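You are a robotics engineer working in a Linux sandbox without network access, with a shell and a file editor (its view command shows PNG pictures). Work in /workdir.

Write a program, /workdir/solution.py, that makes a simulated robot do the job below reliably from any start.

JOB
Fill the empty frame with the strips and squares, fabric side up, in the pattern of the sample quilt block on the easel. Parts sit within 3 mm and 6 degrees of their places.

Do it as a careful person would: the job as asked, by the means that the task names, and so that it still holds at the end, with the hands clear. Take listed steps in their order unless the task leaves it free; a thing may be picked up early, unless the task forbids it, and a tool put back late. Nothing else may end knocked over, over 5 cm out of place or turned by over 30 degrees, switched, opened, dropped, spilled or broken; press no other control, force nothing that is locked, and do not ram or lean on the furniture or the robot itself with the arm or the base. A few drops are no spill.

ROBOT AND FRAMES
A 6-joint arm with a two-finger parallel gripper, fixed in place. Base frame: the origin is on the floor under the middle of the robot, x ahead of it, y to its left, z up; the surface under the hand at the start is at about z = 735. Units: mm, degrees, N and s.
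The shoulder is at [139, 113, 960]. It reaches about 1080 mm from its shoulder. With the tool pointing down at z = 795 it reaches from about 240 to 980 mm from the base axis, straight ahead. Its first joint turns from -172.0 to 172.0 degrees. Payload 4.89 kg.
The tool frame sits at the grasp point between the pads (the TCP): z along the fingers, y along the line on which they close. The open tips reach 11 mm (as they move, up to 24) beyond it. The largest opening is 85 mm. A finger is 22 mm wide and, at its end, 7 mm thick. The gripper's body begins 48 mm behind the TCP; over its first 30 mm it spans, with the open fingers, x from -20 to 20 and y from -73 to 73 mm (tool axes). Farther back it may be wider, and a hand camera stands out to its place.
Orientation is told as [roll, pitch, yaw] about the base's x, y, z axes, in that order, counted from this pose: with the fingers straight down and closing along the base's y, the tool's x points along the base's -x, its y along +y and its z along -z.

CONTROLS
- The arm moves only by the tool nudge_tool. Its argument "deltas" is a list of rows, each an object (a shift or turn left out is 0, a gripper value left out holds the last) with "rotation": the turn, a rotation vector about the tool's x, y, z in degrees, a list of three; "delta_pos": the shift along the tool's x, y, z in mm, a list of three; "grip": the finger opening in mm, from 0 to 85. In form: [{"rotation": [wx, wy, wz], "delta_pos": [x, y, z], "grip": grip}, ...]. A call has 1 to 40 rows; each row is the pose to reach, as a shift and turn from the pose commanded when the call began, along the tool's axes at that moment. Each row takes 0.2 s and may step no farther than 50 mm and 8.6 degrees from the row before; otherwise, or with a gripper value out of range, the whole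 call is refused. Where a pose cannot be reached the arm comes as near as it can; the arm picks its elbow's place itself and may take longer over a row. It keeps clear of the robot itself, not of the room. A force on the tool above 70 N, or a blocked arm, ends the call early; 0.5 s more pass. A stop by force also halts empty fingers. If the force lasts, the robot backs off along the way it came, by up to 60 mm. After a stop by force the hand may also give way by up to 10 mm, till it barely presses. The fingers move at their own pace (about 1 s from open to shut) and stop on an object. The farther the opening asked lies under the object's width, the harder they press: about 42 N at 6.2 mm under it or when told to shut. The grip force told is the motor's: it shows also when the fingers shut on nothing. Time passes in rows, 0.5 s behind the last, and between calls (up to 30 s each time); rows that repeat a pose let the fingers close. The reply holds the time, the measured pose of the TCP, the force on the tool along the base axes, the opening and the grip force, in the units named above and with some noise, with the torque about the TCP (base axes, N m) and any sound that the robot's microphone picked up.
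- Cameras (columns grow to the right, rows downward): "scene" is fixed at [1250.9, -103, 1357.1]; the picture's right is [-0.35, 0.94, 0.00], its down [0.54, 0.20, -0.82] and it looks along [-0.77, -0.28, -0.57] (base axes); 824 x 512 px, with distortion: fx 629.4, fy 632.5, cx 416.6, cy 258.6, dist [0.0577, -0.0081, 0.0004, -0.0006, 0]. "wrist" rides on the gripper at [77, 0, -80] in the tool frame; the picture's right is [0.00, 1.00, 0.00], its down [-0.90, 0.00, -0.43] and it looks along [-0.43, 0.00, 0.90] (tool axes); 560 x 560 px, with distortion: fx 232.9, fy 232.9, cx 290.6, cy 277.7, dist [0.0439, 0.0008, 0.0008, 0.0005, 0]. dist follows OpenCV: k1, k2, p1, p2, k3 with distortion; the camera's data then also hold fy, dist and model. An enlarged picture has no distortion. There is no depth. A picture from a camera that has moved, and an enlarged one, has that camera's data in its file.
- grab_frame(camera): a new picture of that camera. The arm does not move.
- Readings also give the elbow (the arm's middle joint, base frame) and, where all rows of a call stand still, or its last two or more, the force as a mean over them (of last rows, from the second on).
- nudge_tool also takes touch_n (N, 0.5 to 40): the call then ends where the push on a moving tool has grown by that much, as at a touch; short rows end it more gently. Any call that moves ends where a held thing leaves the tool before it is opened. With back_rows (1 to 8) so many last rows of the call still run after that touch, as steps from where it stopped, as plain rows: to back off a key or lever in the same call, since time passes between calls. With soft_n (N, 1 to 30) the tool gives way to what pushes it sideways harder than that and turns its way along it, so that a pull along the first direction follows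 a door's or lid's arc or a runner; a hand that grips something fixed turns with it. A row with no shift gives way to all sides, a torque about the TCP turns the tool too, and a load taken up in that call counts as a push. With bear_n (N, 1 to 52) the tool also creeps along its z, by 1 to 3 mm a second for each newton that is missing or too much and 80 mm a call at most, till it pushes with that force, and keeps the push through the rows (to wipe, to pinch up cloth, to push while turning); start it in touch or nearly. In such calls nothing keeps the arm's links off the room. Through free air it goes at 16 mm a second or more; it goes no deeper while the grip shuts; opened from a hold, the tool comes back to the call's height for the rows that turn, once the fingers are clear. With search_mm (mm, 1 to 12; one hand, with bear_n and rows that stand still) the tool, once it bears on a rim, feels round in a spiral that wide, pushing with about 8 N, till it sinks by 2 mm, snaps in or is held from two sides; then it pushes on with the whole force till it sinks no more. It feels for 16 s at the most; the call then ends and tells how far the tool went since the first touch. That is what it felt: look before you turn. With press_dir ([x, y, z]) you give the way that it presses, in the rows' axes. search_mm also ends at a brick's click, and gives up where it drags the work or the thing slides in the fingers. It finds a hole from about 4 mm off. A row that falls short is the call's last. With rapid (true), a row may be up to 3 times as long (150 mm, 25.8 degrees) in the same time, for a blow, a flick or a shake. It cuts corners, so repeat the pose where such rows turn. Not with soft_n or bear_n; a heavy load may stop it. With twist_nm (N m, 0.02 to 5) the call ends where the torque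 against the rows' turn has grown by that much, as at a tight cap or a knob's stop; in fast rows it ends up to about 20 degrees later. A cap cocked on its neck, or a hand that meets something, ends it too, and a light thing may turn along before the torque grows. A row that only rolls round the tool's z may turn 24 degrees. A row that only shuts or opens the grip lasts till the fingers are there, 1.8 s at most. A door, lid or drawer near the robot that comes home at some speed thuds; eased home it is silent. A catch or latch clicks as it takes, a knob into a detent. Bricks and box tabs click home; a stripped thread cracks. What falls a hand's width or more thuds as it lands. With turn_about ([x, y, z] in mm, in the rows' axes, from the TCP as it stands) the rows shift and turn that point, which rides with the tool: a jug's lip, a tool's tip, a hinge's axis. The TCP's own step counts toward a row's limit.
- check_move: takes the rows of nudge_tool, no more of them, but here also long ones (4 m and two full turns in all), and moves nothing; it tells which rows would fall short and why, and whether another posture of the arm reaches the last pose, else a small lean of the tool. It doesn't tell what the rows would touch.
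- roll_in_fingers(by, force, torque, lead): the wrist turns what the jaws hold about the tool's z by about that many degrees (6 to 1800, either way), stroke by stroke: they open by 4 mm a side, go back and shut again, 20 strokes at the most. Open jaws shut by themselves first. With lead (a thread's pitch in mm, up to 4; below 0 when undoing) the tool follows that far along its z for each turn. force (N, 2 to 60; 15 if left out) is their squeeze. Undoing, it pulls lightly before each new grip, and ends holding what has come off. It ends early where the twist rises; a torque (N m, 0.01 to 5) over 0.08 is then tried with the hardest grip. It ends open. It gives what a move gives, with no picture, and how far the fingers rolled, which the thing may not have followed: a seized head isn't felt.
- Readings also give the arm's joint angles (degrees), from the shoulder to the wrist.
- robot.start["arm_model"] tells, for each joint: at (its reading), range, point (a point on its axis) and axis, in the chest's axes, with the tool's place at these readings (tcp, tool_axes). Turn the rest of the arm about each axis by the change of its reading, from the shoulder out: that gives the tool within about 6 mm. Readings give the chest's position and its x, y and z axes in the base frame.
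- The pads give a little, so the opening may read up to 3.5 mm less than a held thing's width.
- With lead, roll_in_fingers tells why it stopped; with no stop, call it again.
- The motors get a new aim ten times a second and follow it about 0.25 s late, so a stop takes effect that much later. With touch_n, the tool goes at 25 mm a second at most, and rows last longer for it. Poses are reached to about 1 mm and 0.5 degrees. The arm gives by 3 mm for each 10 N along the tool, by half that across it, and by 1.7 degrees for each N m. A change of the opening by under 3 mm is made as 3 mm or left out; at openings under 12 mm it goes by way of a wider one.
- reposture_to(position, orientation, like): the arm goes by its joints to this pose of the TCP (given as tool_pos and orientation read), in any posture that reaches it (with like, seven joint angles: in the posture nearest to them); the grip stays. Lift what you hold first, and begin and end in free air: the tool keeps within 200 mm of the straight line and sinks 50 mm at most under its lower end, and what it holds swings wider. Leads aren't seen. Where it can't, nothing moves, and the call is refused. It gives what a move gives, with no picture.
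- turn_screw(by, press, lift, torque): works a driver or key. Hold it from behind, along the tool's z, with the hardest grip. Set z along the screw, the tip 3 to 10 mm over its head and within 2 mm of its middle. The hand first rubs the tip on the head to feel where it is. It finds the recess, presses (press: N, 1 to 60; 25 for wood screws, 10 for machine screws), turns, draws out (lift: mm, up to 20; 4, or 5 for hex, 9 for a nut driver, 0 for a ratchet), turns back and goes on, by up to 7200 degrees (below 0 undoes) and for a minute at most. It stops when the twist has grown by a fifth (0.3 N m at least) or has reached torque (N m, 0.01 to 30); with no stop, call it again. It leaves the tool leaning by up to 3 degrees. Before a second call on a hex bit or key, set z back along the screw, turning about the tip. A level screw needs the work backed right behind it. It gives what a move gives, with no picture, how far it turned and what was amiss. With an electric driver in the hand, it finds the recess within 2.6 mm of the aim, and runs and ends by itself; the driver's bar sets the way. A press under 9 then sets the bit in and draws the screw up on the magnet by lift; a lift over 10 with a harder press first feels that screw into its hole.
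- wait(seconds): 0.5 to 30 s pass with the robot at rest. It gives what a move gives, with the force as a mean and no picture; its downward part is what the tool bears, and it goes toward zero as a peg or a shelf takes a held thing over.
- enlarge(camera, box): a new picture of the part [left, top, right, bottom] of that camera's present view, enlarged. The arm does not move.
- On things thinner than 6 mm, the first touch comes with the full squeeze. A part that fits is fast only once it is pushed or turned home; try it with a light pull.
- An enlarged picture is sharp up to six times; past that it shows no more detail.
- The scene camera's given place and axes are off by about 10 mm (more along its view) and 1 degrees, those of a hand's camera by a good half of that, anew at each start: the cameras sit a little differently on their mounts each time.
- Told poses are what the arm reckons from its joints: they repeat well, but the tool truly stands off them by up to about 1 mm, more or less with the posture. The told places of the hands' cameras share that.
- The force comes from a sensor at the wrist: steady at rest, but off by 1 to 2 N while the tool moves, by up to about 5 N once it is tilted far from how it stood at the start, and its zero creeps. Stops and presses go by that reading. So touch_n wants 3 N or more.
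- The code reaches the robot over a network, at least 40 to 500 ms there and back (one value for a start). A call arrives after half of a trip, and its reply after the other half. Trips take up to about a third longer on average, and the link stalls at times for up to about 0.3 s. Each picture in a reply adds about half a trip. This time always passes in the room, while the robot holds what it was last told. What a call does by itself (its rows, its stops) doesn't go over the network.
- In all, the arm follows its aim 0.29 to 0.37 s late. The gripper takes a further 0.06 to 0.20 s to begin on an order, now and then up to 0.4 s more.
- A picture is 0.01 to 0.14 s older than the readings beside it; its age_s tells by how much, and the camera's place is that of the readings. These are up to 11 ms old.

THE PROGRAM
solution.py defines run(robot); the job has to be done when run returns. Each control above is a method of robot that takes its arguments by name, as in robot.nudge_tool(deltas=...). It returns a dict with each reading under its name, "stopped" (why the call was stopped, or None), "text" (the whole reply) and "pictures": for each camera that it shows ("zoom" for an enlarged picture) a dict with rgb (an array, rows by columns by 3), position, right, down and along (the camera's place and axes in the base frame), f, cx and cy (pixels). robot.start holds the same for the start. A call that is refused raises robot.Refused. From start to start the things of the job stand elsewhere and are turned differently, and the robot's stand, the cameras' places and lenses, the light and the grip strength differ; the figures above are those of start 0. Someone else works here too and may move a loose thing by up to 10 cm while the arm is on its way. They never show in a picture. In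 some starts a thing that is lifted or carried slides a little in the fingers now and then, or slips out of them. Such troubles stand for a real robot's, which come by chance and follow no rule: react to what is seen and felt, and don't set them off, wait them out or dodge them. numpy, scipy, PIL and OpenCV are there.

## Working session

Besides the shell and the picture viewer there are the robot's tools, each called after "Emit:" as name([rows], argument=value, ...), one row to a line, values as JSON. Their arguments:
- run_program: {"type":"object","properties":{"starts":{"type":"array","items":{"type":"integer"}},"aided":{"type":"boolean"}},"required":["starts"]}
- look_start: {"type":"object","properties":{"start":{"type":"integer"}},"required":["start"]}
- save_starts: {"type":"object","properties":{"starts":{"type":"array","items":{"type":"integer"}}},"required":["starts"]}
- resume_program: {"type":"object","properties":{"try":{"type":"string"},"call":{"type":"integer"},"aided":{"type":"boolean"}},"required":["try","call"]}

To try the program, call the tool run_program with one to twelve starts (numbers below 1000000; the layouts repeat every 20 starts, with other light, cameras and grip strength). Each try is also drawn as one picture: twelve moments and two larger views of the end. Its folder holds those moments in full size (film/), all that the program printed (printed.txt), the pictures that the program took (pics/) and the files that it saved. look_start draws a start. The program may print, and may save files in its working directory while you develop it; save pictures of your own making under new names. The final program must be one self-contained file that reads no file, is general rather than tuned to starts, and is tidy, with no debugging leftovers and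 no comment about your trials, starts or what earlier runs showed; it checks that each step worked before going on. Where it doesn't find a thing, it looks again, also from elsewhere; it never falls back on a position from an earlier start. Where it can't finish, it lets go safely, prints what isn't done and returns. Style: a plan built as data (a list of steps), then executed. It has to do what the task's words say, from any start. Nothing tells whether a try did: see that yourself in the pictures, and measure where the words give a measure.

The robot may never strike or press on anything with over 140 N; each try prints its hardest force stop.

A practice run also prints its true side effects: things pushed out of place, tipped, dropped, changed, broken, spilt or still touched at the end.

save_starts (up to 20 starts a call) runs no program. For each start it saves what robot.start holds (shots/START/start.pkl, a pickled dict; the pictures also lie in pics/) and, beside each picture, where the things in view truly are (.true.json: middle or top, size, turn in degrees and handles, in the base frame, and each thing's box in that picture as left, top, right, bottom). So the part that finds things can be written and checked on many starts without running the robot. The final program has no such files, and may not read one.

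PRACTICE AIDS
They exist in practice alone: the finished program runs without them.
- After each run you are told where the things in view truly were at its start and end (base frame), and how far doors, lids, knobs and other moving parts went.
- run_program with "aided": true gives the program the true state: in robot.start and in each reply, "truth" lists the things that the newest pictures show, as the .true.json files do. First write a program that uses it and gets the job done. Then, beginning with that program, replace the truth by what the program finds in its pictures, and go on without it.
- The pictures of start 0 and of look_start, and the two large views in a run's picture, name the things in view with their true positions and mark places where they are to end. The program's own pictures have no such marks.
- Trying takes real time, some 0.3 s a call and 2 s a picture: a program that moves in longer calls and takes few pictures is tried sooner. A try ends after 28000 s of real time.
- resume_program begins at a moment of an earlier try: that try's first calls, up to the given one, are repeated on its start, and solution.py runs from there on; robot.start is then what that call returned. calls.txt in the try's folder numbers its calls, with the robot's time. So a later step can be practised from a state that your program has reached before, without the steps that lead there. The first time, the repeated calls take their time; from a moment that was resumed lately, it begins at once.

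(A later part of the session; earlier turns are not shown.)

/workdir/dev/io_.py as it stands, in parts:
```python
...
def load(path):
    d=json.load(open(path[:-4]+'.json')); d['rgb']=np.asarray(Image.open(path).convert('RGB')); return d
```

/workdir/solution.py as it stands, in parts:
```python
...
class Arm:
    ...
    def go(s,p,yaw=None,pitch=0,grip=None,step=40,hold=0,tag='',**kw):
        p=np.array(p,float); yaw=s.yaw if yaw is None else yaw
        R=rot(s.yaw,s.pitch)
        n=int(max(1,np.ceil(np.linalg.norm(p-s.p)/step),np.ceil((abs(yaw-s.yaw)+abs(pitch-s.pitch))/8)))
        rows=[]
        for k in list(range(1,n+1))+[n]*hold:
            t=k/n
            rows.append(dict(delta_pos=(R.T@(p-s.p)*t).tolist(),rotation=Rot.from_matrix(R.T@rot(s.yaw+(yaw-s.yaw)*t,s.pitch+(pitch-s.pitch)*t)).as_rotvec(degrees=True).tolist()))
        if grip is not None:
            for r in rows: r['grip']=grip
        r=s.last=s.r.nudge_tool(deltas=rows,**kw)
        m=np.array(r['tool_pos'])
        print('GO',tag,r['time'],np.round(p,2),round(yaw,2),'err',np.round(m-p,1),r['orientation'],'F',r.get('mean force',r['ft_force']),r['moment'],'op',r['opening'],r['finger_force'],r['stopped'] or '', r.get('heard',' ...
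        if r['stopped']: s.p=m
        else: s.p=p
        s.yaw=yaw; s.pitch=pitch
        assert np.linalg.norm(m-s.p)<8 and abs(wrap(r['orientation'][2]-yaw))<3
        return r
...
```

Emit:
run_program(starts=[20,21], aided=true)

```text
start 20: the program ran to its end; ended at 73 s after 40 calls; force stops 0; side effects: none; picture: runs/007_start20/film.png
truly, at the start (base frame, mm): empty frame middle [515.0, -435.0, 744.0], turned 173.0 degrees; red square middle [608.0, -293.0, 744.0], turned 29.0 degrees; white square middle [749.0, -647.0, 744.0], turned -110.0 degrees; yellow short strip middle [357.0, -322.0, 744.0], turned -23.0 degrees; teal short strip middle [665.0, -472.0, 744.0], turned -145.0 degrees; blue short strip middle [755.0, -453.0, 744.0], turned -33.0 degrees; pink short strip middle [759.0, -544.0, 744.0], turned 153.0 degrees; orange strip middle [753.0, -341.0, 744.0], turned -176.0 degrees; green strip middle [504.0, -282.0, 744.0], turned 135.0 degrees; purple long strip middle [399.0, -623.0, 744.0], turned 141.0 degrees; yellow long strip middle [340.0, -424.0, 744.0], turned -91.0 degrees; pink long strip middle [756.0, -294.0, 744.0], turned -180.0 degrees; quilt block sample middle [579.0, -674.0, 830.0], turned 174.0 degrees
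truly, at the end (base frame, mm): empty frame middle [515.0, -435.0, 744.0], turned 173.0 degrees; red square middle [608.0, -293.0, 744.0], turned 29.0 degrees; white square middle [749.0, -647.0, 744.0], turned -110.0 degrees; yellow short strip middle [357.0, -322.0, 744.0], turned -23.0 degrees; teal short strip middle [665.0, -472.0, 744.0], turned -145.0 degrees; blue short strip middle [755.0, -453.0, 744.0], turned -33.0 degrees; pink short strip middle [759.0, -544.0, 744.0], turned 153.0 degrees; orange strip middle [753.0, -341.0, 744.0], turned -176.0 degrees; green strip middle [504.0, -282.0, 744.0], turned 135.0 degrees; yellow long strip middle [340.0, -424.0, 744.0], turned -91.0 degrees; pink long strip middle [756.0, -294.0, 744.0], turned -180.0 degrees; battery tea light middle [930.0, -385.0, 753.0], turned -180.0 degrees; lantern roof middle [890.0, -565.0, 761.0], turned -176.0 degrees; quilt block sample middle [579.0, -674.0, 830.0], turned 174.0 degrees; lantern base middle [1130.0, -435.0, 747.0], turned 180.0 degrees
 [0.2, -0.3, 78.8] F [0.56, -0.28, 0.48] [0.04, 0.09, 0.01] op 85.2 0.1  
GO  27.6 [ 515. -435.  850.] -11.03 err [-0.3  0.7 -0.2] [0.1, 0.0, -11.0] F [-0.4, -0.1, 0.2] [0.0, -0.06, 0.01] op 85.2 0.0  
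GO  31.6 [ 515. -435.  850.] -101.03 err [-0.4  0.7 -0.4] [0.1, 0.1, -101.3] F [-0.6, 0.1, 1.0] [-0.03, -0.08, 0.01] op 85.2 0.1  
GO  35.5 [ 515. -435.  850.] -191.03 err [-0.5  0.7 -0.4] [0.0, -0.2, 168.8] F [0.8, -0.1, 0.7] [0.0, 0.11, 0.01] op 85.2 0.2  
GO  37.7 [ 515. -435.  960.] -191.03 err [-0.3  0.7  0.4] [0.1, -0.1, 169.0] F [0.3, -0.2, 0.6] [0.02, 0.05, 0.0] op 85.2 0.0  
GO  41.7 [ 527.27 -480.81  960.  ] -75.01 err [-0.1  0.5 -0.6] [0.0, 0.3, -75.1] F [0.4, 0.1, 0.6] [-0.02, 0.06, 0.01] op 85.2 0.0  
GO  43.6 [ 527.27 -480.81  960.  ] -75.01 err [ 0.1  0.2 -0.7] [-0.1, -30.0, -75.0] F [1.1, -1.1, -1.7] [0.01, 0.08, -0.1] op 85.2 0.0  
GO  46.0 [ 527.27 -480.81  980.  ] -75.01 err [-0.2  0.8  0. ] [-0.3, 0.3, -75.1] F [0.3, 0.1, 1.0] [-0.03, 0.05, -0.02] op 85.2 0.2  
GO  47.2 [ 527.27 -480.81  980.  ] -75.01 err [ 0.   0.6 -0.3] [-0.3, 0.3, -75.1] F [0.38, 0.69, 0.56] [-0.09, 0.05, 0.0] op 85.2 0.1  
GO  49.8 [ 759. -544.  980.] -27.0 err [-1.2  0.7 -1.8] [-0.1, -0.1, -26.9] F [0.2, -0.4, -0.1] [0.04, 0.04, -0.01] op 45.1 0.1  
GO  51.8 [ 759. -544.  815.] -27.0 err [-0.2  0.7 -0.9] [0.2, 0.3, -26.9] F [0.7, 0.9, 1.0] [-0.12, 0.11, 0.02] op 45.1 0.1  
GO  54.5 [ 759. -544.  980.] -27.0 err [-0.6  0.8 -1. ] [0.0, -0.1, -26.9] F [-0.3, -1.1, 0.7] [0.15, -0.05, 0.0] op 45.1 0.1  
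GO  57.6 [ 504. -282.  980.] -45.0 err [-0.7  0.7  0.1] [0.0, -0.2, -45.0] F [0.2, 0.3, 1.4] [-0.02, 0.02, 0.0] op 45.1 0.1  
GO  59.7 [ 504. -282.  815.] -45.0 err [ 0.   0.7 -0.2] [0.1, 0.1, -45.0] F [0.3, -0.5, -0.1] [0.07, 0.05, 0.01] op 45.1 0.1  
GO  62.2 [ 504. -282.  980.] -45.0 err [-0.1  0.7  0.8] [0.1, 0.0, -45.0] F [-0.1, -0.7, 0.4] [0.1, 0.0, 0.0] op 45.1 0.0  
GO  64.5 [ 756. -294.  980.] 0.0 err [ 0.2  0.1 -0.4] [0.1, 0.5, 0.1] F [0.5, -0.2, 0.7] [0.02, 0.08, 0.0] op 45.1 0.0  
GO  66.6 [ 756. -294.  815.] 0.0 err [ 0.1  0.5 -0.4] [0.1, 0.3, 0.0] F [0.4, -0.6, 0.1] [0.08, 0.05, 0.01] op 45.1 0.0  
GO  69.2 [ 756. -294.  980.] 0.0 err [-0.2  0.1 -0.1] [0.1, 0.3, 0.0] F [-0.2, -0.4, 0.1] [0.05, -0.01, 0.0] op 45.1 0.1  
GO  70.7 [ 753. -341.  980.] 4.0 err [-0.5 -0.4 -0.7] [0.3, 0.2, 4.0] F [0.2, -0.1, 0.0] [0.02, 0.03, 0.0] op 45.1 0.0  
GO  72.7 [ 753. -341.  815.] 4.0 err [-0.5  0.7 -0.2] [0.2, 0.2, 4.0] F [0.3, 0.1, 0.7] [-0.02, 0.04, 0.01] op 45.1 0.1

start 21: the program ran to its end; ended at 71 s after 44 calls; force stops 0; side effects: none; picture: runs/007_start21/film.png
truly, at the start (base frame, mm): empty frame middle [351.0, -484.0, 744.0], turned 2.0 degrees; red square middle [161.0, -477.0, 744.0], turned -73.0 degrees; white square middle [588.0, -579.0, 744.0], turned 24.0 degrees; yellow short strip middle [443.0, -320.0, 744.0], turned -95.0 degrees; teal short strip middle [640.0, -629.0, 744.0], turned -83.0 degrees; blue short strip middle [655.0, -403.0, 744.0], turned 5.0 degrees; pink short strip middle [580.0, -651.0, 744.0], turned -69.0 degrees; orange strip middle [504.0, -380.0, 744.0], turned -177.0 degrees; green strip middle [289.0, -348.0, 744.0], turned 11.0 degrees; purple long strip middle [387.0, -635.0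, 744.0], turned 14.0 degrees; yellow long strip middle [152.0, -344.0, 744.0], turned -86.0 degrees; pink long strip middle [533.0, -465.0, 744.0], turned -170.0 degrees; quilt block sample middle [396.0, -775.0, 830.0], turned -178.0 degrees
truly, at the end (base frame, mm): empty frame middle [351.0, -484.0, 744.0], turned 2.0 degrees; red square middle [161.0, -477.0, 744.0], turned -73.0 degrees; white square middle [588.0, -579.0, 744.0], turned 24.0 degrees; yellow short strip middle [443.0, -320.0, 744.0], turned -95.0 degrees; teal short strip middle [640.0, -629.0, 744.0], turned -83.0 degrees; blue short strip middle [655.0, -403.0, 744.0], turned 5.0 degrees; pink short strip middle [580.0, -651.0, 744.0], turned -69.0 degrees; orange strip middle [504.0, -380.0, 744.0], turned -177.0 degrees; purple long strip middle [387.0, -635.0, 744.0], turned 14.0 degrees; yellow long strip middle [152.0, -344.0, 744.0], turned -86.0 degrees; pink long strip middle [533.0, -465.0, 744.0], turned -170.0 degrees; battery tea light middle [780.0, -435.0, 753.0], turned -180.0 degrees; lantern roof middle [740.0, -615.0, 761.0], turned -176.0 degrees; lantern base middle [980.0, -485.0, 747.0], turned 180.0 degrees; quilt block sample middle [396.0, -775.0, 830.0], turned -178.0 degrees
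.1, 0.1, 0.1] [-0.02, -0.14, 0.02] op 85.1 0.0  
GO  31.6 [ 351. -484.  960.] -207.74 err [-0.4 -0.2  0.8] [0.0, -0.1, 152.3] F [-0.6, -0.3, 0.0] [0.05, -0.08, -0.01] op 85.1 0.0  
GO  35.5 [ 365.44 -577.35  960.  ] -81.21 err [-0.   0.2  0.1] [0.0, 0.2, -81.3] F [-0.3, 0.1, -0.3] [0.0, -0.01, -0.02] op 85.1 0.0  
GO  37.0 [ 365.44 -577.35  960.  ] -81.21 err [0.3 0.6 0.1] [-0.1, -29.9, -81.3] F [-1.0, -1.7, -0.1] [0.18, -0.13, 0.08] op 85.1 0.1  
GO  38.7 [ 365.44 -577.35  980.  ] -81.21 err [-0.1 -0.6  0. ] [0.2, -0.2, -81.3] F [-0.7, -0.2, -0.2] [0.03, -0.09, -0.01] op 85.1 0.1  
GO  39.6 [ 365.44 -577.35  980.  ] -81.21 err [ 0.1 -0.7  0.2] [0.2, -0.2, -81.3] F [-0.67, -0.18, -0.28] [0.01, -0.09, -0.01] op 85.1 0.0  
GO  43.1 [ 588. -579.  980.] 24.0 err [0.  0.3 0.2] [0.1, -0.1, 24.3] F [-0.9, -0.1, -0.5] [-0.01, -0.12, 0.0] op 45.1 0.1  
GO  44.9 [ 588. -579.  815.] 24.0 err [-0.2 -0.2  0.5] [0.1, -0.2, 24.1] F [-0.5, -0.2, -0.2] [0.01, -0.06, 0.02] op 45.1 0.1  
GO  46.7 [ 588. -579.  980.] 24.0 err [ 0.  -0.2  0.3] [0.0, -0.2, 24.1] F [-0.9, -0.2, -0.6] [0.04, -0.11, -0.01] op 45.1 0.0  
GO  50.2 [ 640. -629.  980.] -83.0 err [0.4 0.  0.5] [-0.1, 0.0, -83.0] F [-1.2, -0.2, -0.8] [0.0, -0.16, 0.0] op 45.1 0.1  
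GO  52.0 [ 640. -629.  815.] -83.0 err [ 0.3 -0.4  0.1] [-0.1, 0.0, -82.8] F [-0.5, -0.2, 0.6] [0.02, -0.06, 0.01] op 45.1 0.0  
GO  53.9 [ 640. -629.  980.] -83.0 err [-0.8  0.6 -0.3] [0.0, 0.0, -82.8] F [-0.8, -0.2, -0.7] [0.01, -0.08, -0.01] op 45.1 0.1  
GO  57.0 [ 533. -465.  980.] 10.0 err [0.2 0.2 0.2] [-0.2, -0.3, 10.0] F [-0.6, -0.3, -0.1] [0.06, -0.08, 0.01] op 45.1 0.1  
GO  58.7 [ 533. -465.  815.] 10.0 err [ 0.2  0.1 -0.2] [0.0, -0.3, 9.9] F [-0.9, -0.2, -0.2] [0.02, -0.09, 0.02] op 45.1 0.0  
GO  60.6 [ 533. -465.  980.] 10.0 err [0.4 0.6 0.3] [-0.1, -0.3, 9.9] F [-0.8, 0.1, -0.4] [-0.01, -0.1, 0.01] op 45.1 0.2  
GO  62.7 [ 289. -348.  980.] 11.0 err [ 0.   0.3 -0.5] [-0.1, -0.5, 11.0] F [-0.7, 0.1, -0.5] [0.0, -0.08, -0.01] op 45.1 0.1  
GO  64.4 [ 289. -348.  815.] 11.0 err [0.4 0.  0.8] [0.0, -0.3, 11.0] F [-0.5, -0.2, 0.4] [0.02, -0.04, 0.02] op 45.1 0.1  
GO  66.2 [ 289. -348.  980.] 11.0 err [-0.7  0.3  0.3] [-0.1, -0.3, 11.0] F [-0.4, -0.2, -0.6] [0.01, -0.04, -0.01] op 45.1 0.0  
GO  69.0 [ 655. -403.  980.] 5.0 err [0.1 0.7 0. ] [0.0, 0.3, 5.2] F [-0.5, -0.4, -0.5] [0.04, -0.06, 0.0] op 45.1 0.1  
GO  70.7 [ 655. -403.  815.] 5.0 err [-0.4 -0.2  0.1] [-0.1, 0.0, 5.2] F [-0.4, 0.0, 0.4] [0.0, -0.03, 0.01] op 45.1 0.0
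```

```bash
cd /workdir; ls runs/007_start20; sed -i "s/^        print('GO'/        if 0: print('GO'/" solution.py
```

```text
calls.txt
data.pkl
film
film.png
pics
printed.txt
solution.py
```

Emit:
run_program(starts=[22,23,25,26,28,30,31,32,33,36,37,38], aided=true)

```text
start 22: the program ran to its end; ended at 50 s after 32 calls; force stops 0; side effects: none; picture: runs/008_start22/film.png
truly, at the start (base frame, mm): empty frame middle [439.0, -411.0, 744.0], turned 93.0 degrees; red square middle [304.0, -504.0, 744.0], turned -143.0 degrees; white square middle [443.0, -542.0, 744.0], turned -51.0 degrees; yellow short strip middle [375.0, -540.0, 744.0], turned 147.0 degrees; teal short strip middle [630.0, -640.0, 744.0], turned -102.0 degrees; blue short strip middle [518.0, -575.0, 744.0], turned -99.0 degrees; pink short strip middle [617.0, -558.0, 744.0], turned -103.0 degrees; orange strip middle [652.0, -337.0, 744.0], turned 0.0 degrees; green strip middle [216.0, -489.0, 744.0], turned 30.0 degrees; purple long strip middle [266.0, -592.0, 744.0], turned 49.0 degrees; yellow long strip middle [252.0, -411.0, 744.0], turned 164.0 degrees; pink long strip middle [623.0, -435.0, 744.0], turned -179.0 degrees
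truly, at the end (base frame, mm): empty frame middle [439.0, -411.0, 744.0], turned 93.0 degrees; teal short strip middle [630.0, -640.0, 744.0], turned -102.0 degrees; blue short strip middle [518.0, -575.0, 744.0], turned -99.0 degrees; pink short strip middle [617.0, -558.0, 744.0], turned -103.0 degrees; orange strip middle [652.0, -337.0, 744.0], turned 0.0 degrees; purple long strip middle [266.0, -592.0, 744.0], turned 49.0 degrees; pink long strip middle [623.0, -435.0, 744.0], turned -179.0 degrees; battery tea light middle [830.0, -435.0, 753.0], turned -180.0 degrees; lantern roof middle [790.0, -615.0, 761.0], turned -176.0 degrees; quilt block sample middle [423.0, -727.0, 830.0], turned -178.0 degrees

start 23: the program crashed; ended at 50 s after 26 calls; force stops 0; side effects: none; picture: runs/008_start23/film.png
truly, at the start (base frame, mm): empty frame middle [472.0, -541.0, 744.0], turned 175.0 degrees; red square middle [229.0, -744.0, 744.0], turned -53.0 degrees; white square middle [652.0, -708.0, 744.0], turned -32.0 degrees; yellow short strip middle [323.0, -530.0, 744.0], turned -22.0 degrees; teal short strip middle [682.0, -407.0, 744.0], turned 52.0 degrees; blue short strip middle [679.0, -501.0, 744.0], turned 25.0 degrees; pink short strip middle [617.0, -651.0, 744.0], turned -159.0 degrees; orange strip middle [420.0, -389.0, 744.0], turned 178.0 degrees; green strip middle [310.0, -393.0, 744.0], turned -145.0 degrees; purple long strip middle [293.0, -629.0, 744.0], turned -172.0 degrees; yellow long strip middle [218.0, -508.0, 744.0], turned 65.0 degrees; pink long strip middle [720.0, -568.0, 744.0], turned 175.0 degrees
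truly, at the end (base frame, mm): empty frame middle [472.0, -541.0, 744.0], turned 175.0 degrees; red square middle [229.0, -744.0, 744.0], turned -53.0 degrees; white square middle [652.0, -708.0, 744.0], turned -32.0 degrees; yellow short strip middle [323.0, -530.0, 744.0], turned -22.0 degrees; teal short strip middle [682.0, -407.0, 744.0], turned 52.0 degrees; blue short strip middle [679.0, -501.0, 744.0], turned 25.0 degrees; pink short strip middle [617.0, -651.0, 744.0], turned -159.0 degrees; orange strip middle [420.0, -389.0, 744.0], turned 178.0 degrees; green strip middle [310.0, -393.0, 744.0], turned -145.0 degrees; purple long strip middle [293.0, -629.0, 744.0], turned -172.0 degrees; yellow long strip middle [218.0, -508.0, 744.0], turned 65.0 degrees; pink long strip middle [720.0, -568.0, 744.0], turned 175.0 degrees; quilt block sample middle [444.0, -799.0, 830.0], turned -161.0 degrees; lantern roof middle [790.0, -665.0, 761.0], turned -176.0 degrees; battery tea light middle [830.0, -485.0, 753.0], turned -180.0 degrees
Traceback (most recent call last):
  File "solution.py", line 63, in run
    a.go(np.r_[a.p[:2],980]); a.go(np.r_[c[:2],980],y,grip=45); a.go(np.r_[c[:2],815],y); snap('hover '+n,[130,110,450,430])
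                              ~~~~^^^^^^^^^^^^^^^^^^^^^^^^^^^^
  File "solution.py", line 26, in go
    assert np.linalg.norm(m-s.p)<8 and abs(wrap(r['orientation'][2]-yaw))<3
           ^^^^^^^^^^^^^^^^^^^^^^^^^^^^^^^^^^^^^^^^^^^^^^^^^^^^^^^^^^^^^^^^
AssertionError

start 25: the program ran to its end; ended at 60 s after 36 calls; force stops 0; side effects: none; picture: runs/008_start25/film.png
truly, at the start (base frame, mm): empty frame middle [302.0, -445.0, 744.0], turned 178.0 degrees; red square middle [229.0, -323.0, 744.0], turned -75.0 degrees; white square middle [488.0, -426.0, 744.0], turned 105.0 degrees; yellow short strip middle [371.0, -589.0, 744.0], turned 15.0 degrees; teal short strip middle [516.0, -500.0, 744.0], turned -155.0 degrees; blue short strip middle [479.0, -334.0, 744.0], turned 158.0 degrees; pink short strip middle [568.0, -615.0, 744.0], turned 72.0 degrees; orange strip middle [645.0, -461.0, 744.0], turned 93.0 degrees; green strip middle [135.0, -307.0, 744.0], turned 28.0 degrees; purple long strip middle [151.0, -638.0, 744.0], turned -122.0 degrees; yellow long strip middle [129.0, -438.0, 744.0], turned 93.0 degrees; pink long strip middle [442.0, -544.0, 744.0], turned 90.0 degrees
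truly, at the end (base frame, mm): empty frame middle [302.0, -445.0, 744.0], turned 178.0 degrees; red square middle [229.0, -323.0, 744.0], turned -75.0 degrees; white square middle [488.0, -426.0, 744.0], turned 105.0 degrees; yellow short strip middle [371.0, -589.0, 744.0], turned 15.0 degrees; teal short strip middle [516.0, -500.0, 744.0], turned -155.0 degrees; blue short strip middle [479.0, -334.0, 744.0], turned 158.0 degrees; pink short strip middle [568.0, -615.0, 744.0], turned 72.0 degrees; orange strip middle [645.0, -461.0, 744.0], turned 93.0 degrees; green strip middle [135.0, -307.0, 744.0], turned 28.0 degrees; yellow long strip middle [129.0, -438.0, 744.0], turned 93.0 degrees; pink long strip middle [442.0, -544.0, 744.0], turned 90.0 degrees; lantern roof middle [690.0, -615.0, 761.0], turned -176.0 degrees; battery tea light middle [730.0, -435.0, 753.0], turned -180.0 degrees; quilt block sample middle [330.0, -719.0, 830.0], turned 180.0 degrees; lantern base middle [930.0, -485.0, 747.0], turned 180.0 degrees

start 26: the program ran to its end; ended at 71 s after 40 calls; force stops 0; side effects: none; picture: runs/008_start26/film.png
truly, at the start (base frame, mm): empty frame middle [377.0, 469.0, 744.0], turned -5.0 degrees; red square middle [500.0, 327.0, 744.0], turned -94.0 degrees; white square middle [387.0, 313.0, 744.0], turned -63.0 degrees; yellow short strip middle [523.0, 552.0, 744.0], turned 175.0 degrees; teal short strip middle [185.0, 416.0, 744.0], turned -44.0 degrees; blue short strip middle [269.0, 333.0, 744.0], turned -174.0 degrees; pink short strip middle [284.0, 794.0, 744.0], turned -33.0 degrees; orange strip middle [137.0, 590.0, 744.0], turned -64.0 degrees; green strip middle [537.0, 420.0,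 744.0], turned 177.0 degrees; purple long strip middle [515.0, 702.0, 744.0], turned 35.0 degrees; yellow long strip middle [620.0, 482.0, 744.0], turned -91.0 degrees; pink long strip middle [160.0, 499.0, 744.0], turned 9.0 degrees; quilt block sample middle [344.0, 660.0, 830.0], turned 2.0 degrees
truly, at the end (base frame, mm): empty frame middle [377.0, 469.0, 744.0], turned -5.0 degrees; red square middle [500.0, 327.0, 744.0], turned -94.0 degrees; white square middle [387.0, 313.0, 744.0], turned -63.0 degrees; yellow short strip middle [523.0, 552.0, 744.0], turned 175.0 degrees; teal short strip middle [185.0, 416.0, 744.0], turned -44.0 degrees; blue short strip middle [269.0, 333.0, 744.0], turned -174.0 degrees; pink short strip middle [284.0, 794.0, 744.0], turned -33.0 degrees; orange strip middle [137.0, 590.0, 744.0], turned -64.0 degrees; green strip middle [537.0, 420.0, 744.0], turned 177.0 degrees; purple long strip middle [515.0, 702.0, 744.0], turned 35.0 degrees; yellow long strip middle [620.0, 482.0, 744.0], turned -91.0 degrees; pink long strip middle [160.0, 499.0, 744.0], turned 9.0 degrees; battery tea light middle [-30.0, 435.0, 753.0], turned 0.0 degrees; lantern roof middle [10.0, 615.0, 761.0], turned 4.0 degrees; quilt block sample middle [344.0, 660.0, 830.0], turned 2.0 degrees; lantern base middle [-230.0, 485.0, 747.0], turned 0.0 degrees

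start 28: the program ran to its end; ended at 59 s after 36 calls; force stops 0; side effects: none; picture: runs/008_start28/film.png
truly, at the start (base frame, mm): empty frame middle [368.0, -465.0, 744.0], turned -178.0 degrees; red square middle [251.0, -344.0, 744.0], turned -168.0 degrees; white square middle [405.0, -617.0, 744.0], turned -21.0 degrees; yellow short strip middle [557.0, -623.0, 744.0], turned 167.0 degrees; teal short strip middle [527.0, -551.0, 744.0], turned -43.0 degrees; blue short strip middle [528.0, -471.0, 744.0], turned 8.0 degrees; pink short strip middle [313.0, -624.0, 744.0], turned -40.0 degrees; orange strip middle [544.0, -324.0, 744.0], turned 115.0 degrees; green strip middle [409.0, -326.0, 744.0], turned 17.0 degrees; purple long strip middle [199.0, -636.0, 744.0], turned 114.0 degrees; yellow long strip middle [190.0, -363.0, 744.0], turned 73.0 degrees; pink long strip middle [664.0, -457.0, 744.0], turned -167.0 degrees; quilt block sample middle [365.0, -755.0, 830.0], turned 178.0 degrees; battery tea light middle [780.0, -435.0, 753.0], turned -180.0 degrees; lantern roof middle [740.0, -615.0, 761.0], turned -176.0 degrees
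truly, at the end (base frame, mm): empty frame middle [368.0, -465.0, 744.0], turned -178.0 degrees; red square middle [251.0, -344.0, 744.0], turned -168.0 degrees; white square middle [405.0, -617.0, 744.0], turned -21.0 degrees; yellow short strip middle [557.0, -623.0, 744.0], turned 167.0 degrees; teal short strip middle [527.0, -551.0, 744.0], turned -43.0 degrees; blue short strip middle [528.0, -471.0, 744.0], turned 8.0 degrees; pink short strip middle [313.0, -624.0, 744.0], turned -40.0 degrees; orange strip middle [544.0, -324.0, 744.0], turned 115.0 degrees; green strip middle [409.0, -326.0, 744.0], turned 17.0 degrees; purple long strip middle [199.0, -636.0, 744.0], turned 114.0 degrees; yellow long strip middle [190.0, -363.0, 744.0], turned 73.0 degrees; pink long strip middle [664.0, -457.0, 744.0], turned -167.0 degrees; lantern roof middle [740.0, -615.0, 761.0], turned -176.0 degrees; quilt block sample middle [365.0, -755.0, 830.0], turned 178.0 degrees; battery tea light middle [780.0, -435.0, 753.0], turned -180.0 degrees

start 30: the program ran to its end; ended at 59 s after 36 calls; force stops 0; side effects: none; picture: runs/008_start30/film.png
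truly, at the start (base frame, mm): empty frame middle [385.0, -576.0, 744.0], turned 171.0 degrees; red square middle [256.0, -603.0, 744.0], turned 145.0 degrees; white square middle [341.0, -439.0, 744.0], turned 6.0 degrees; yellow short strip middle [184.0, -442.0, 744.0], turned -167.0 degrees; teal short strip middle [481.0, -716.0, 744.0], turned 79.0 degrees; blue short strip middle [576.0, -473.0, 744.0], turned -8.0 degrees; pink short strip middle [610.0, -643.0, 744.0], turned 117.0 degrees; orange strip middle [675.0, -454.0, 744.0], turned -101.0 degrees; green strip middle [194.0, -561.0, 744.0], turned 93.0 degrees; purple long strip middle [206.0, -674.0, 744.0], turned 13.0 degrees; yellow long strip middle [192.0, -816.0, 744.0], turned -84.0 degrees; pink long strip middle [613.0, -559.0, 744.0], turned 179.0 degrees; quilt block sample middle [405.0, -853.0, 830.0], turned -165.0 degrees
truly, at the end (base frame, mm): empty frame middle [385.0, -576.0, 744.0], turned 171.0 degrees; red square middle [256.0, -603.0, 744.0], turned 145.0 degrees; white square middle [341.0, -439.0, 744.0], turned 6.0 degrees; yellow short strip middle [184.0, -442.0, 744.0], turned -167.0 degrees; teal short strip middle [481.0, -716.0, 744.0], turned 79.0 degrees; blue short strip middle [576.0, -473.0, 744.0], turned -8.0 degrees; pink short strip middle [610.0, -643.0, 744.0], turned 117.0 degrees; orange strip middle [675.0, -454.0, 744.0], turned -101.0 degrees; green strip middle [194.0, -561.0, 744.0], turned 93.0 degrees; purple long strip middle [206.0, -674.0, 744.0], turned 13.0 degrees; yellow long strip middle [192.0, -816.0, 744.0], turned -84.0 degrees; pink long strip middle [613.0, -559.0, 744.0], turned 179.0 degrees; quilt block sample middle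 [405.0, -853.0, 830.0], turned -165.0 degrees

start 31: the program ran to its end; ended at 61 s after 36 calls; force stops 0; side effects: none; picture: runs/008_start31/film.png
truly, at the start (base frame, mm): empty frame middle [470.0, -466.0, 744.0], turned 6.0 degrees; red square middle [423.0, -651.0, 744.0], turned -149.0 degrees; white square middle [530.0, -677.0, 744.0], turned -43.0 degrees; yellow short strip middle [482.0, -600.0, 744.0], turned -43.0 degrees; teal short strip middle [591.0, -630.0, 744.0], turned 27.0 degrees; blue short strip middle [632.0, -425.0, 744.0], turned -25.0 degrees; pink short strip middle [675.0, -685.0, 744.0], turned -178.0 degrees; orange strip middle [773.0, -455.0, 744.0], turned -142.0 degrees; green strip middle [269.0, -567.0, 744.0], turned 99.0 degrees; purple long strip middle [273.0, -692.0, 744.0], turned -149.0 degrees; yellow long strip middle [316.0, -436.0, 744.0], turned 127.0 degrees; pink long strip middle [671.0, -565.0, 744.0], turned 174.0 degrees
truly, at the end (base frame, mm): empty frame middle [470.0, -466.0, 744.0], turned 6.0 degrees; red square middle [423.0, -651.0, 744.0], turned -149.0 degrees; white square middle [530.0, -677.0, 744.0], turned -43.0 degrees; yellow short strip middle [482.0, -600.0, 744.0], turned -43.0 degrees; teal short strip middle [591.0, -630.0, 744.0], turned 27.0 degrees; blue short strip middle [632.0, -425.0, 744.0], turned -25.0 degrees; pink short strip middle [675.0, -685.0, 744.0], turned -178.0 degrees; orange strip middle [773.0, -455.0, 744.0], turned -142.0 degrees; green strip middle [269.0, -567.0, 744.0], turned 99.0 degrees; purple long strip middle [273.0, -692.0, 744.0], turned -149.0 degrees; yellow long strip middle [316.0, -436.0, 744.0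], turned 127.0 degrees; pink long strip middle [671.0, -565.0, 744.0], turned 174.0 degrees; quilt block sample middle [455.0, -817.0, 830.0], turned -161.0 degrees

start 32: the program ran to its end; ended at 66 s after 40 calls; force stops 0; side effects: none; picture: runs/008_start32/film.png
truly, at the start (base frame, mm): empty frame middle [622.0, -1.0, 744.0], turned -135.0 degrees; red square middle [463.0, 29.0, 744.0], turned 6.0 degrees; white square middle [684.0, 320.0, 744.0], turned 168.0 degrees; yellow short strip middle [887.0, -47.0, 744.0], turned 3.0 degrees; teal short strip middle [481.0, -75.0, 744.0], turned 145.0 degrees; blue short strip middle [871.0, 95.0, 744.0], turned -18.0 degrees; pink short strip middle [599.0, -169.0, 744.0], turned 164.0 degrees; orange strip middle [558.0, 164.0, 744.0], turned -125.0 degrees; green strip middle [365.0, -79.0, 744.0], turned -75.0 degrees; purple long strip middle [620.0, -323.0, 744.0], turned -164.0 degrees; yellow long strip middle [471.0, -196.0, 744.0], turned 123.0 degrees; pink long strip middle [703.0, 182.0, 744.0], turned -160.0 degrees; quilt block sample middle [811.0, -216.0, 830.0], turned -151.0 degrees
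truly, at the end (base frame, mm): empty frame middle [622.0, -1.0, 744.0], turned -135.0 degrees; red square middle [463.0, 29.0, 744.0], turned 6.0 degrees; white square middle [684.0, 320.0, 744.0], turned 168.0 degrees; yellow short strip middle [887.0, -47.0, 744.0], turned 3.0 degrees; teal short strip middle [481.0, -75.0, 744.0], turned 145.0 degrees; blue short strip middle [871.0, 95.0, 744.0], turned -18.0 degrees; pink short strip middle [599.0, -169.0, 744.0], turned 164.0 degrees; orange strip middle [558.0, 164.0, 744.0], turned -125.0 degrees; green strip middle [365.0, -79.0, 744.0], turned -75.0 degrees; purple long strip middle [620.0, -323.0, 744.0], turned -164.0 degrees; yellow long strip middle [471.0, -196.0, 744.0], turned 123.0 degrees; pink long strip middle [703.0, 182.0, 744.0], turned -160.0 degrees; lantern roof middle [958.0, 159.0, 761.0], turned -131.0 degrees; battery tea light middle [859.0, 315.0, 753.0], turned -135.0 degrees; quilt block sample middle [811.0, -216.0, 830.0], turned -151.0 degrees; lantern leaflet middle [1254.0, 217.0, 868.0], turned -135.0 degrees

start 33: the program ran to its end; ended at 60 s after 32 calls; force stops 0; side effects: none; picture: runs/008_start33/film.png
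truly, at the start (base frame, mm): empty frame middle [341.0, -443.0, 744.0], turned -91.0 degrees; red square middle [328.0, -777.0, 744.0], turned 134.0 degrees; white square middle [499.0, -621.0, 744.0], turned -170.0 degrees; yellow short strip middle [361.0, -305.0, 744.0], turned 148.0 degrees; teal short strip middle [591.0, -661.0, 744.0], turned -39.0 degrees; blue short strip middle [382.0, -576.0, 744.0], turned -169.0 degrees; pink short strip middle [512.0, -349.0, 744.0], turned -29.0 degrees; orange strip middle [676.0, -446.0, 744.0], turned -129.0 degrees; green strip middle [167.0, -362.0, 744.0], turned -44.0 degrees; purple long strip middle [251.0, -622.0, 744.0], turned -4.0 degrees; yellow long strip middle [172.0, -533.0, 744.0], turned -56.0 degrees; pink long strip middle [519.0, -529.0, 744.0], turned 153.0 degrees
truly, at the end (base frame, mm): empty frame middle [341.0, -443.0, 744.0], turned -91.0 degrees; red square middle [328.0, -777.0, 744.0], turned 134.0 degrees; white square middle [499.0, -621.0, 744.0], turned -170.0 degrees; yellow short strip middle [361.0, -305.0, 744.0], turned 148.0 degrees; teal short strip middle [591.0, -661.0, 744.0], turned -39.0 degrees; blue short strip middle [382.0, -576.0, 744.0], turned -169.0 degrees; pink short strip middle [512.0, -349.0, 744.0], turned -29.0 degrees; orange strip middle [676.0, -446.0, 744.0], turned -129.0 degrees; green strip middle [167.0, -362.0, 744.0], turned -44.0 degrees; purple long strip middle [251.0, -622.0, 744.0], turned -4.0 degrees; pink long strip middle [519.0, -529.0, 744.0], turned 153.0 degrees; battery tea light middle [780.0, -435.0, 753.0], turned -180.0 degrees; lantern roof middle [740.0, -615.0, 761.0], turned -176.0 degrees; quilt block sample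 middle [460.0, -758.0, 830.0], turned -179.0 degrees

start 36: the program ran to its end; ended at 58 s after 36 calls; force stops 0; side effects: none; picture: runs/008_start36/film.png
truly, at the start (base frame, mm): empty frame middle [404.0, -595.0, 744.0], turned -178.0 degrees; red square middle [345.0, -467.0, 744.0], turned 148.0 degrees; white square middle [475.0, -476.0, 744.0], turned -17.0 degrees; yellow short strip middle [266.0, -502.0, 744.0], turned 159.0 degrees; teal short strip middle [647.0, -474.0, 744.0], turned -101.0 degrees; blue short strip middle [505.0, -415.0, 744.0], turned 165.0 degrees; pink short strip middle [601.0, -640.0, 744.0], turned 19.0 degrees; orange strip middle [590.0, -846.0, 744.0], turned -36.0 degrees; green strip middle [471.0, -730.0, 744.0], turned -173.0 degrees; purple long strip middle [222.0, -750.0, 744.0], turned -125.0 degrees; yellow long strip middle [227.0, -613.0, 744.0], turned -129.0 degrees; pink long strip middle [733.0, -569.0, 744.0], turned 53.0 degrees
truly, at the end (base frame, mm): empty frame middle [404.0, -595.0, 744.0], turned -178.0 degrees; red square middle [345.0, -467.0, 744.0], turned 148.0 degrees; white square middle [475.0, -476.0, 744.0], turned -17.0 degrees; yellow short strip middle [266.0, -502.0, 744.0], turned 159.0 degrees; teal short strip middle [647.0, -474.0, 744.0], turned -101.0 degrees; blue short strip middle [505.0, -415.0, 744.0], turned 165.0 degrees; pink short strip middle [601.0, -640.0, 744.0], turned 19.0 degrees; orange strip middle [590.0, -846.0, 744.0], turned -36.0 degrees; green strip middle [471.0, -730.0, 744.0], turned -173.0 degrees; yellow long strip middle [227.0, -613.0, 744.0], turned -129.0 degrees; pink long strip middle [733.0,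 -569.0, 744.0], turned 53.0 degrees; battery tea light middle [830.0, -535.0, 753.0], turned -180.0 degrees; lantern roof middle [790.0, -715.0, 761.0], turned -176.0 degrees

start 37: the program ran to its end; ended at 52 s after 36 calls; force stops 0; side effects: none; picture: runs/008_start37/film.png
truly, at the start (base frame, mm): empty frame middle [397.0, -468.0, 744.0], turned 169.0 degrees; red square middle [264.0, -553.0, 744.0], turned -28.0 degrees; white square middle [479.0, -310.0, 744.0], turned 125.0 degrees; yellow short strip middle [193.0, -776.0, 744.0], turned -86.0 degrees; teal short strip middle [542.0, -490.0, 744.0], turned -79.0 degrees; blue short strip middle [365.0, -309.0, 744.0], turned 148.0 degrees; pink short strip middle [621.0, -463.0, 744.0], turned -120.0 degrees; orange strip middle [611.0, -377.0, 744.0], turned -27.0 degrees; green strip middle [216.0, -328.0, 744.0], turned 179.0 degrees; purple long strip middle [276.0, -629.0, 744.0], turned -163.0 degrees; yellow long strip middle [205.0, -435.0, 744.0], turned 143.0 degrees; pink long strip middle [587.0, -635.0, 744.0], turned 103.0 degrees; quilt block sample middle [316.0, -764.0, 830.0], turned 176.0 degrees
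truly, at the end (base frame, mm): empty frame middle [397.0, -468.0, 744.0], turned 169.0 degrees; red square middle [264.0, -553.0, 744.0], turned -28.0 degrees; white square middle [479.0, -310.0, 744.0], turned 125.0 degrees; yellow short strip middle [193.0, -776.0, 744.0], turned -86.0 degrees; teal short strip middle [542.0, -490.0, 744.0], turned -79.0 degrees; blue short strip middle [365.0, -309.0, 744.0], turned 148.0 degrees; pink short strip middle [621.0, -463.0, 744.0], turned -120.0 degrees; orange strip middle [611.0, -377.0, 744.0], turned -27.0 degrees; green strip middle [216.0, -328.0, 744.0], turned 179.0 degrees; purple long strip middle [276.0, -629.0, 744.0], turned -163.0 degrees; yellow long strip middle [205.0, -435.0, 744.0], turned 143.0 degrees; pink long strip middle [587.0, -635.0, 744.0], turned 103.0 degrees; battery tea light middle [780.0, -435.0, 753.0], turned -180.0 degrees; lantern roof middle [740.0, -615.0, 761.0], turned -176.0 degrees; lantern base middle [980.0, -485.0, 747.0], turned 180.0 degrees; quilt block sample middle [316.0, -764.0, 830.0], turned 176.0 degrees

start 38: the program crashed; ended at 72 s after 42 calls; force stops 0; side effects: none; picture: runs/008_start38/film.png
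truly, at the start (base frame, mm): empty frame middle [435.0, -480.0, 744.0], turned 180.0 degrees; red square middle [362.0, -335.0, 744.0], turned 41.0 degrees; white square middle [673.0, -369.0, 744.0], turned -109.0 degrees; yellow short strip middle [420.0, -298.0, 744.0], turned -68.0 degrees; teal short strip middle [679.0, -674.0, 744.0], turned -45.0 degrees; blue short strip middle [595.0, -683.0, 744.0], turned 167.0 degrees; pink short strip middle [603.0, -544.0, 744.0], turned -84.0 degrees; orange strip middle [580.0, -400.0, 744.0], turned -78.0 degrees; green strip middle [219.0, -380.0, 744.0], turned 115.0 degrees; purple long strip middle [334.0, -600.0, 744.0], turned -175.0 degrees; yellow long strip middle [236.0, -520.0, 744.0], turned 86.0 degrees; pink long strip middle [668.0, -478.0, 744.0], turned 179.0 degrees
truly, at the end (base frame, mm): empty frame middle [435.0, -480.0, 744.0], turned 180.0 degrees; red square middle [362.0, -335.0, 744.0], turned 41.0 degrees; white square middle [673.0, -369.0, 744.0], turned -109.0 degrees; yellow short strip middle [420.0, -298.0, 744.0], turned -68.0 degrees; teal short strip middle [679.0, -674.0, 744.0], turned -45.0 degrees; blue short strip middle [595.0, -683.0, 744.0], turned 167.0 degrees; pink short strip middle [603.0, -544.0, 744.0], turned -84.0 degrees; orange strip middle [580.0, -400.0, 744.0], turned -78.0 degrees; green strip middle [219.0, -380.0, 744.0], turned 115.0 degrees; purple long strip middle [334.0, -600.0, 744.0], turned -175.0 degrees; yellow long strip middle [236.0, -520.0, 744.0], turned 86.0 degrees; pink long strip middle [668.0, -478.0, 744.0], turned 179.0 degrees; lantern roof middle [790.0, -615.0, 761.0], turned -176.0 degrees; quilt block sample middle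 [430.0, -747.0, 830.0], turned -164.0 degrees; battery tea light middle [830.0, -435.0, 753.0], turned -180.0 degrees; lantern leaflet middle [1040.0, -784.0, 868.0], turned 180.0 degrees
Traceback (most recent call last):
  File "solution.py", line 63, in run
    a.go(np.r_[a.p[:2],980]); a.go(np.r_[c[:2],980],y,grip=45); a.go(np.r_[c[:2],815],y); snap('hover '+n,[130,110,450,430])
                              ~~~~^^^^^^^^^^^^^^^^^^^^^^^^^^^^
  File "solution.py", line 26, in go
    assert np.linalg.norm(m-s.p)<8 and abs(wrap(r['orientation'][2]-yaw))<3
           ^^^^^^^^^^^^^^^^^^^^^^^^^^^^^^^^^^^^^^^^^^^^^^^^^^^^^^^^^^^^^^^^
AssertionError
```

```bash
cd /workdir; cat > dev/show.py <<'E'
import sys,pickle,numpy as np,cv2
from PIL import Image
st,T,log=pickle.load(open(sys.argv[1],'rb'))
ims=[cv2.resize(l[1]['rgb'],(420,420),interpolation=cv2.INTER_AREA) for l in log]
while len(ims)%4: ims.append(ims[0]*0)
Image.fromarray(np.vstack([np.hstack(ims[k:k+4]) for k in range(0,len(ims),4)][:4])).save('dev/t.png')
E
python3 dev/show.py runs/007_start21/data.pkl
```

```text
(no output)
```

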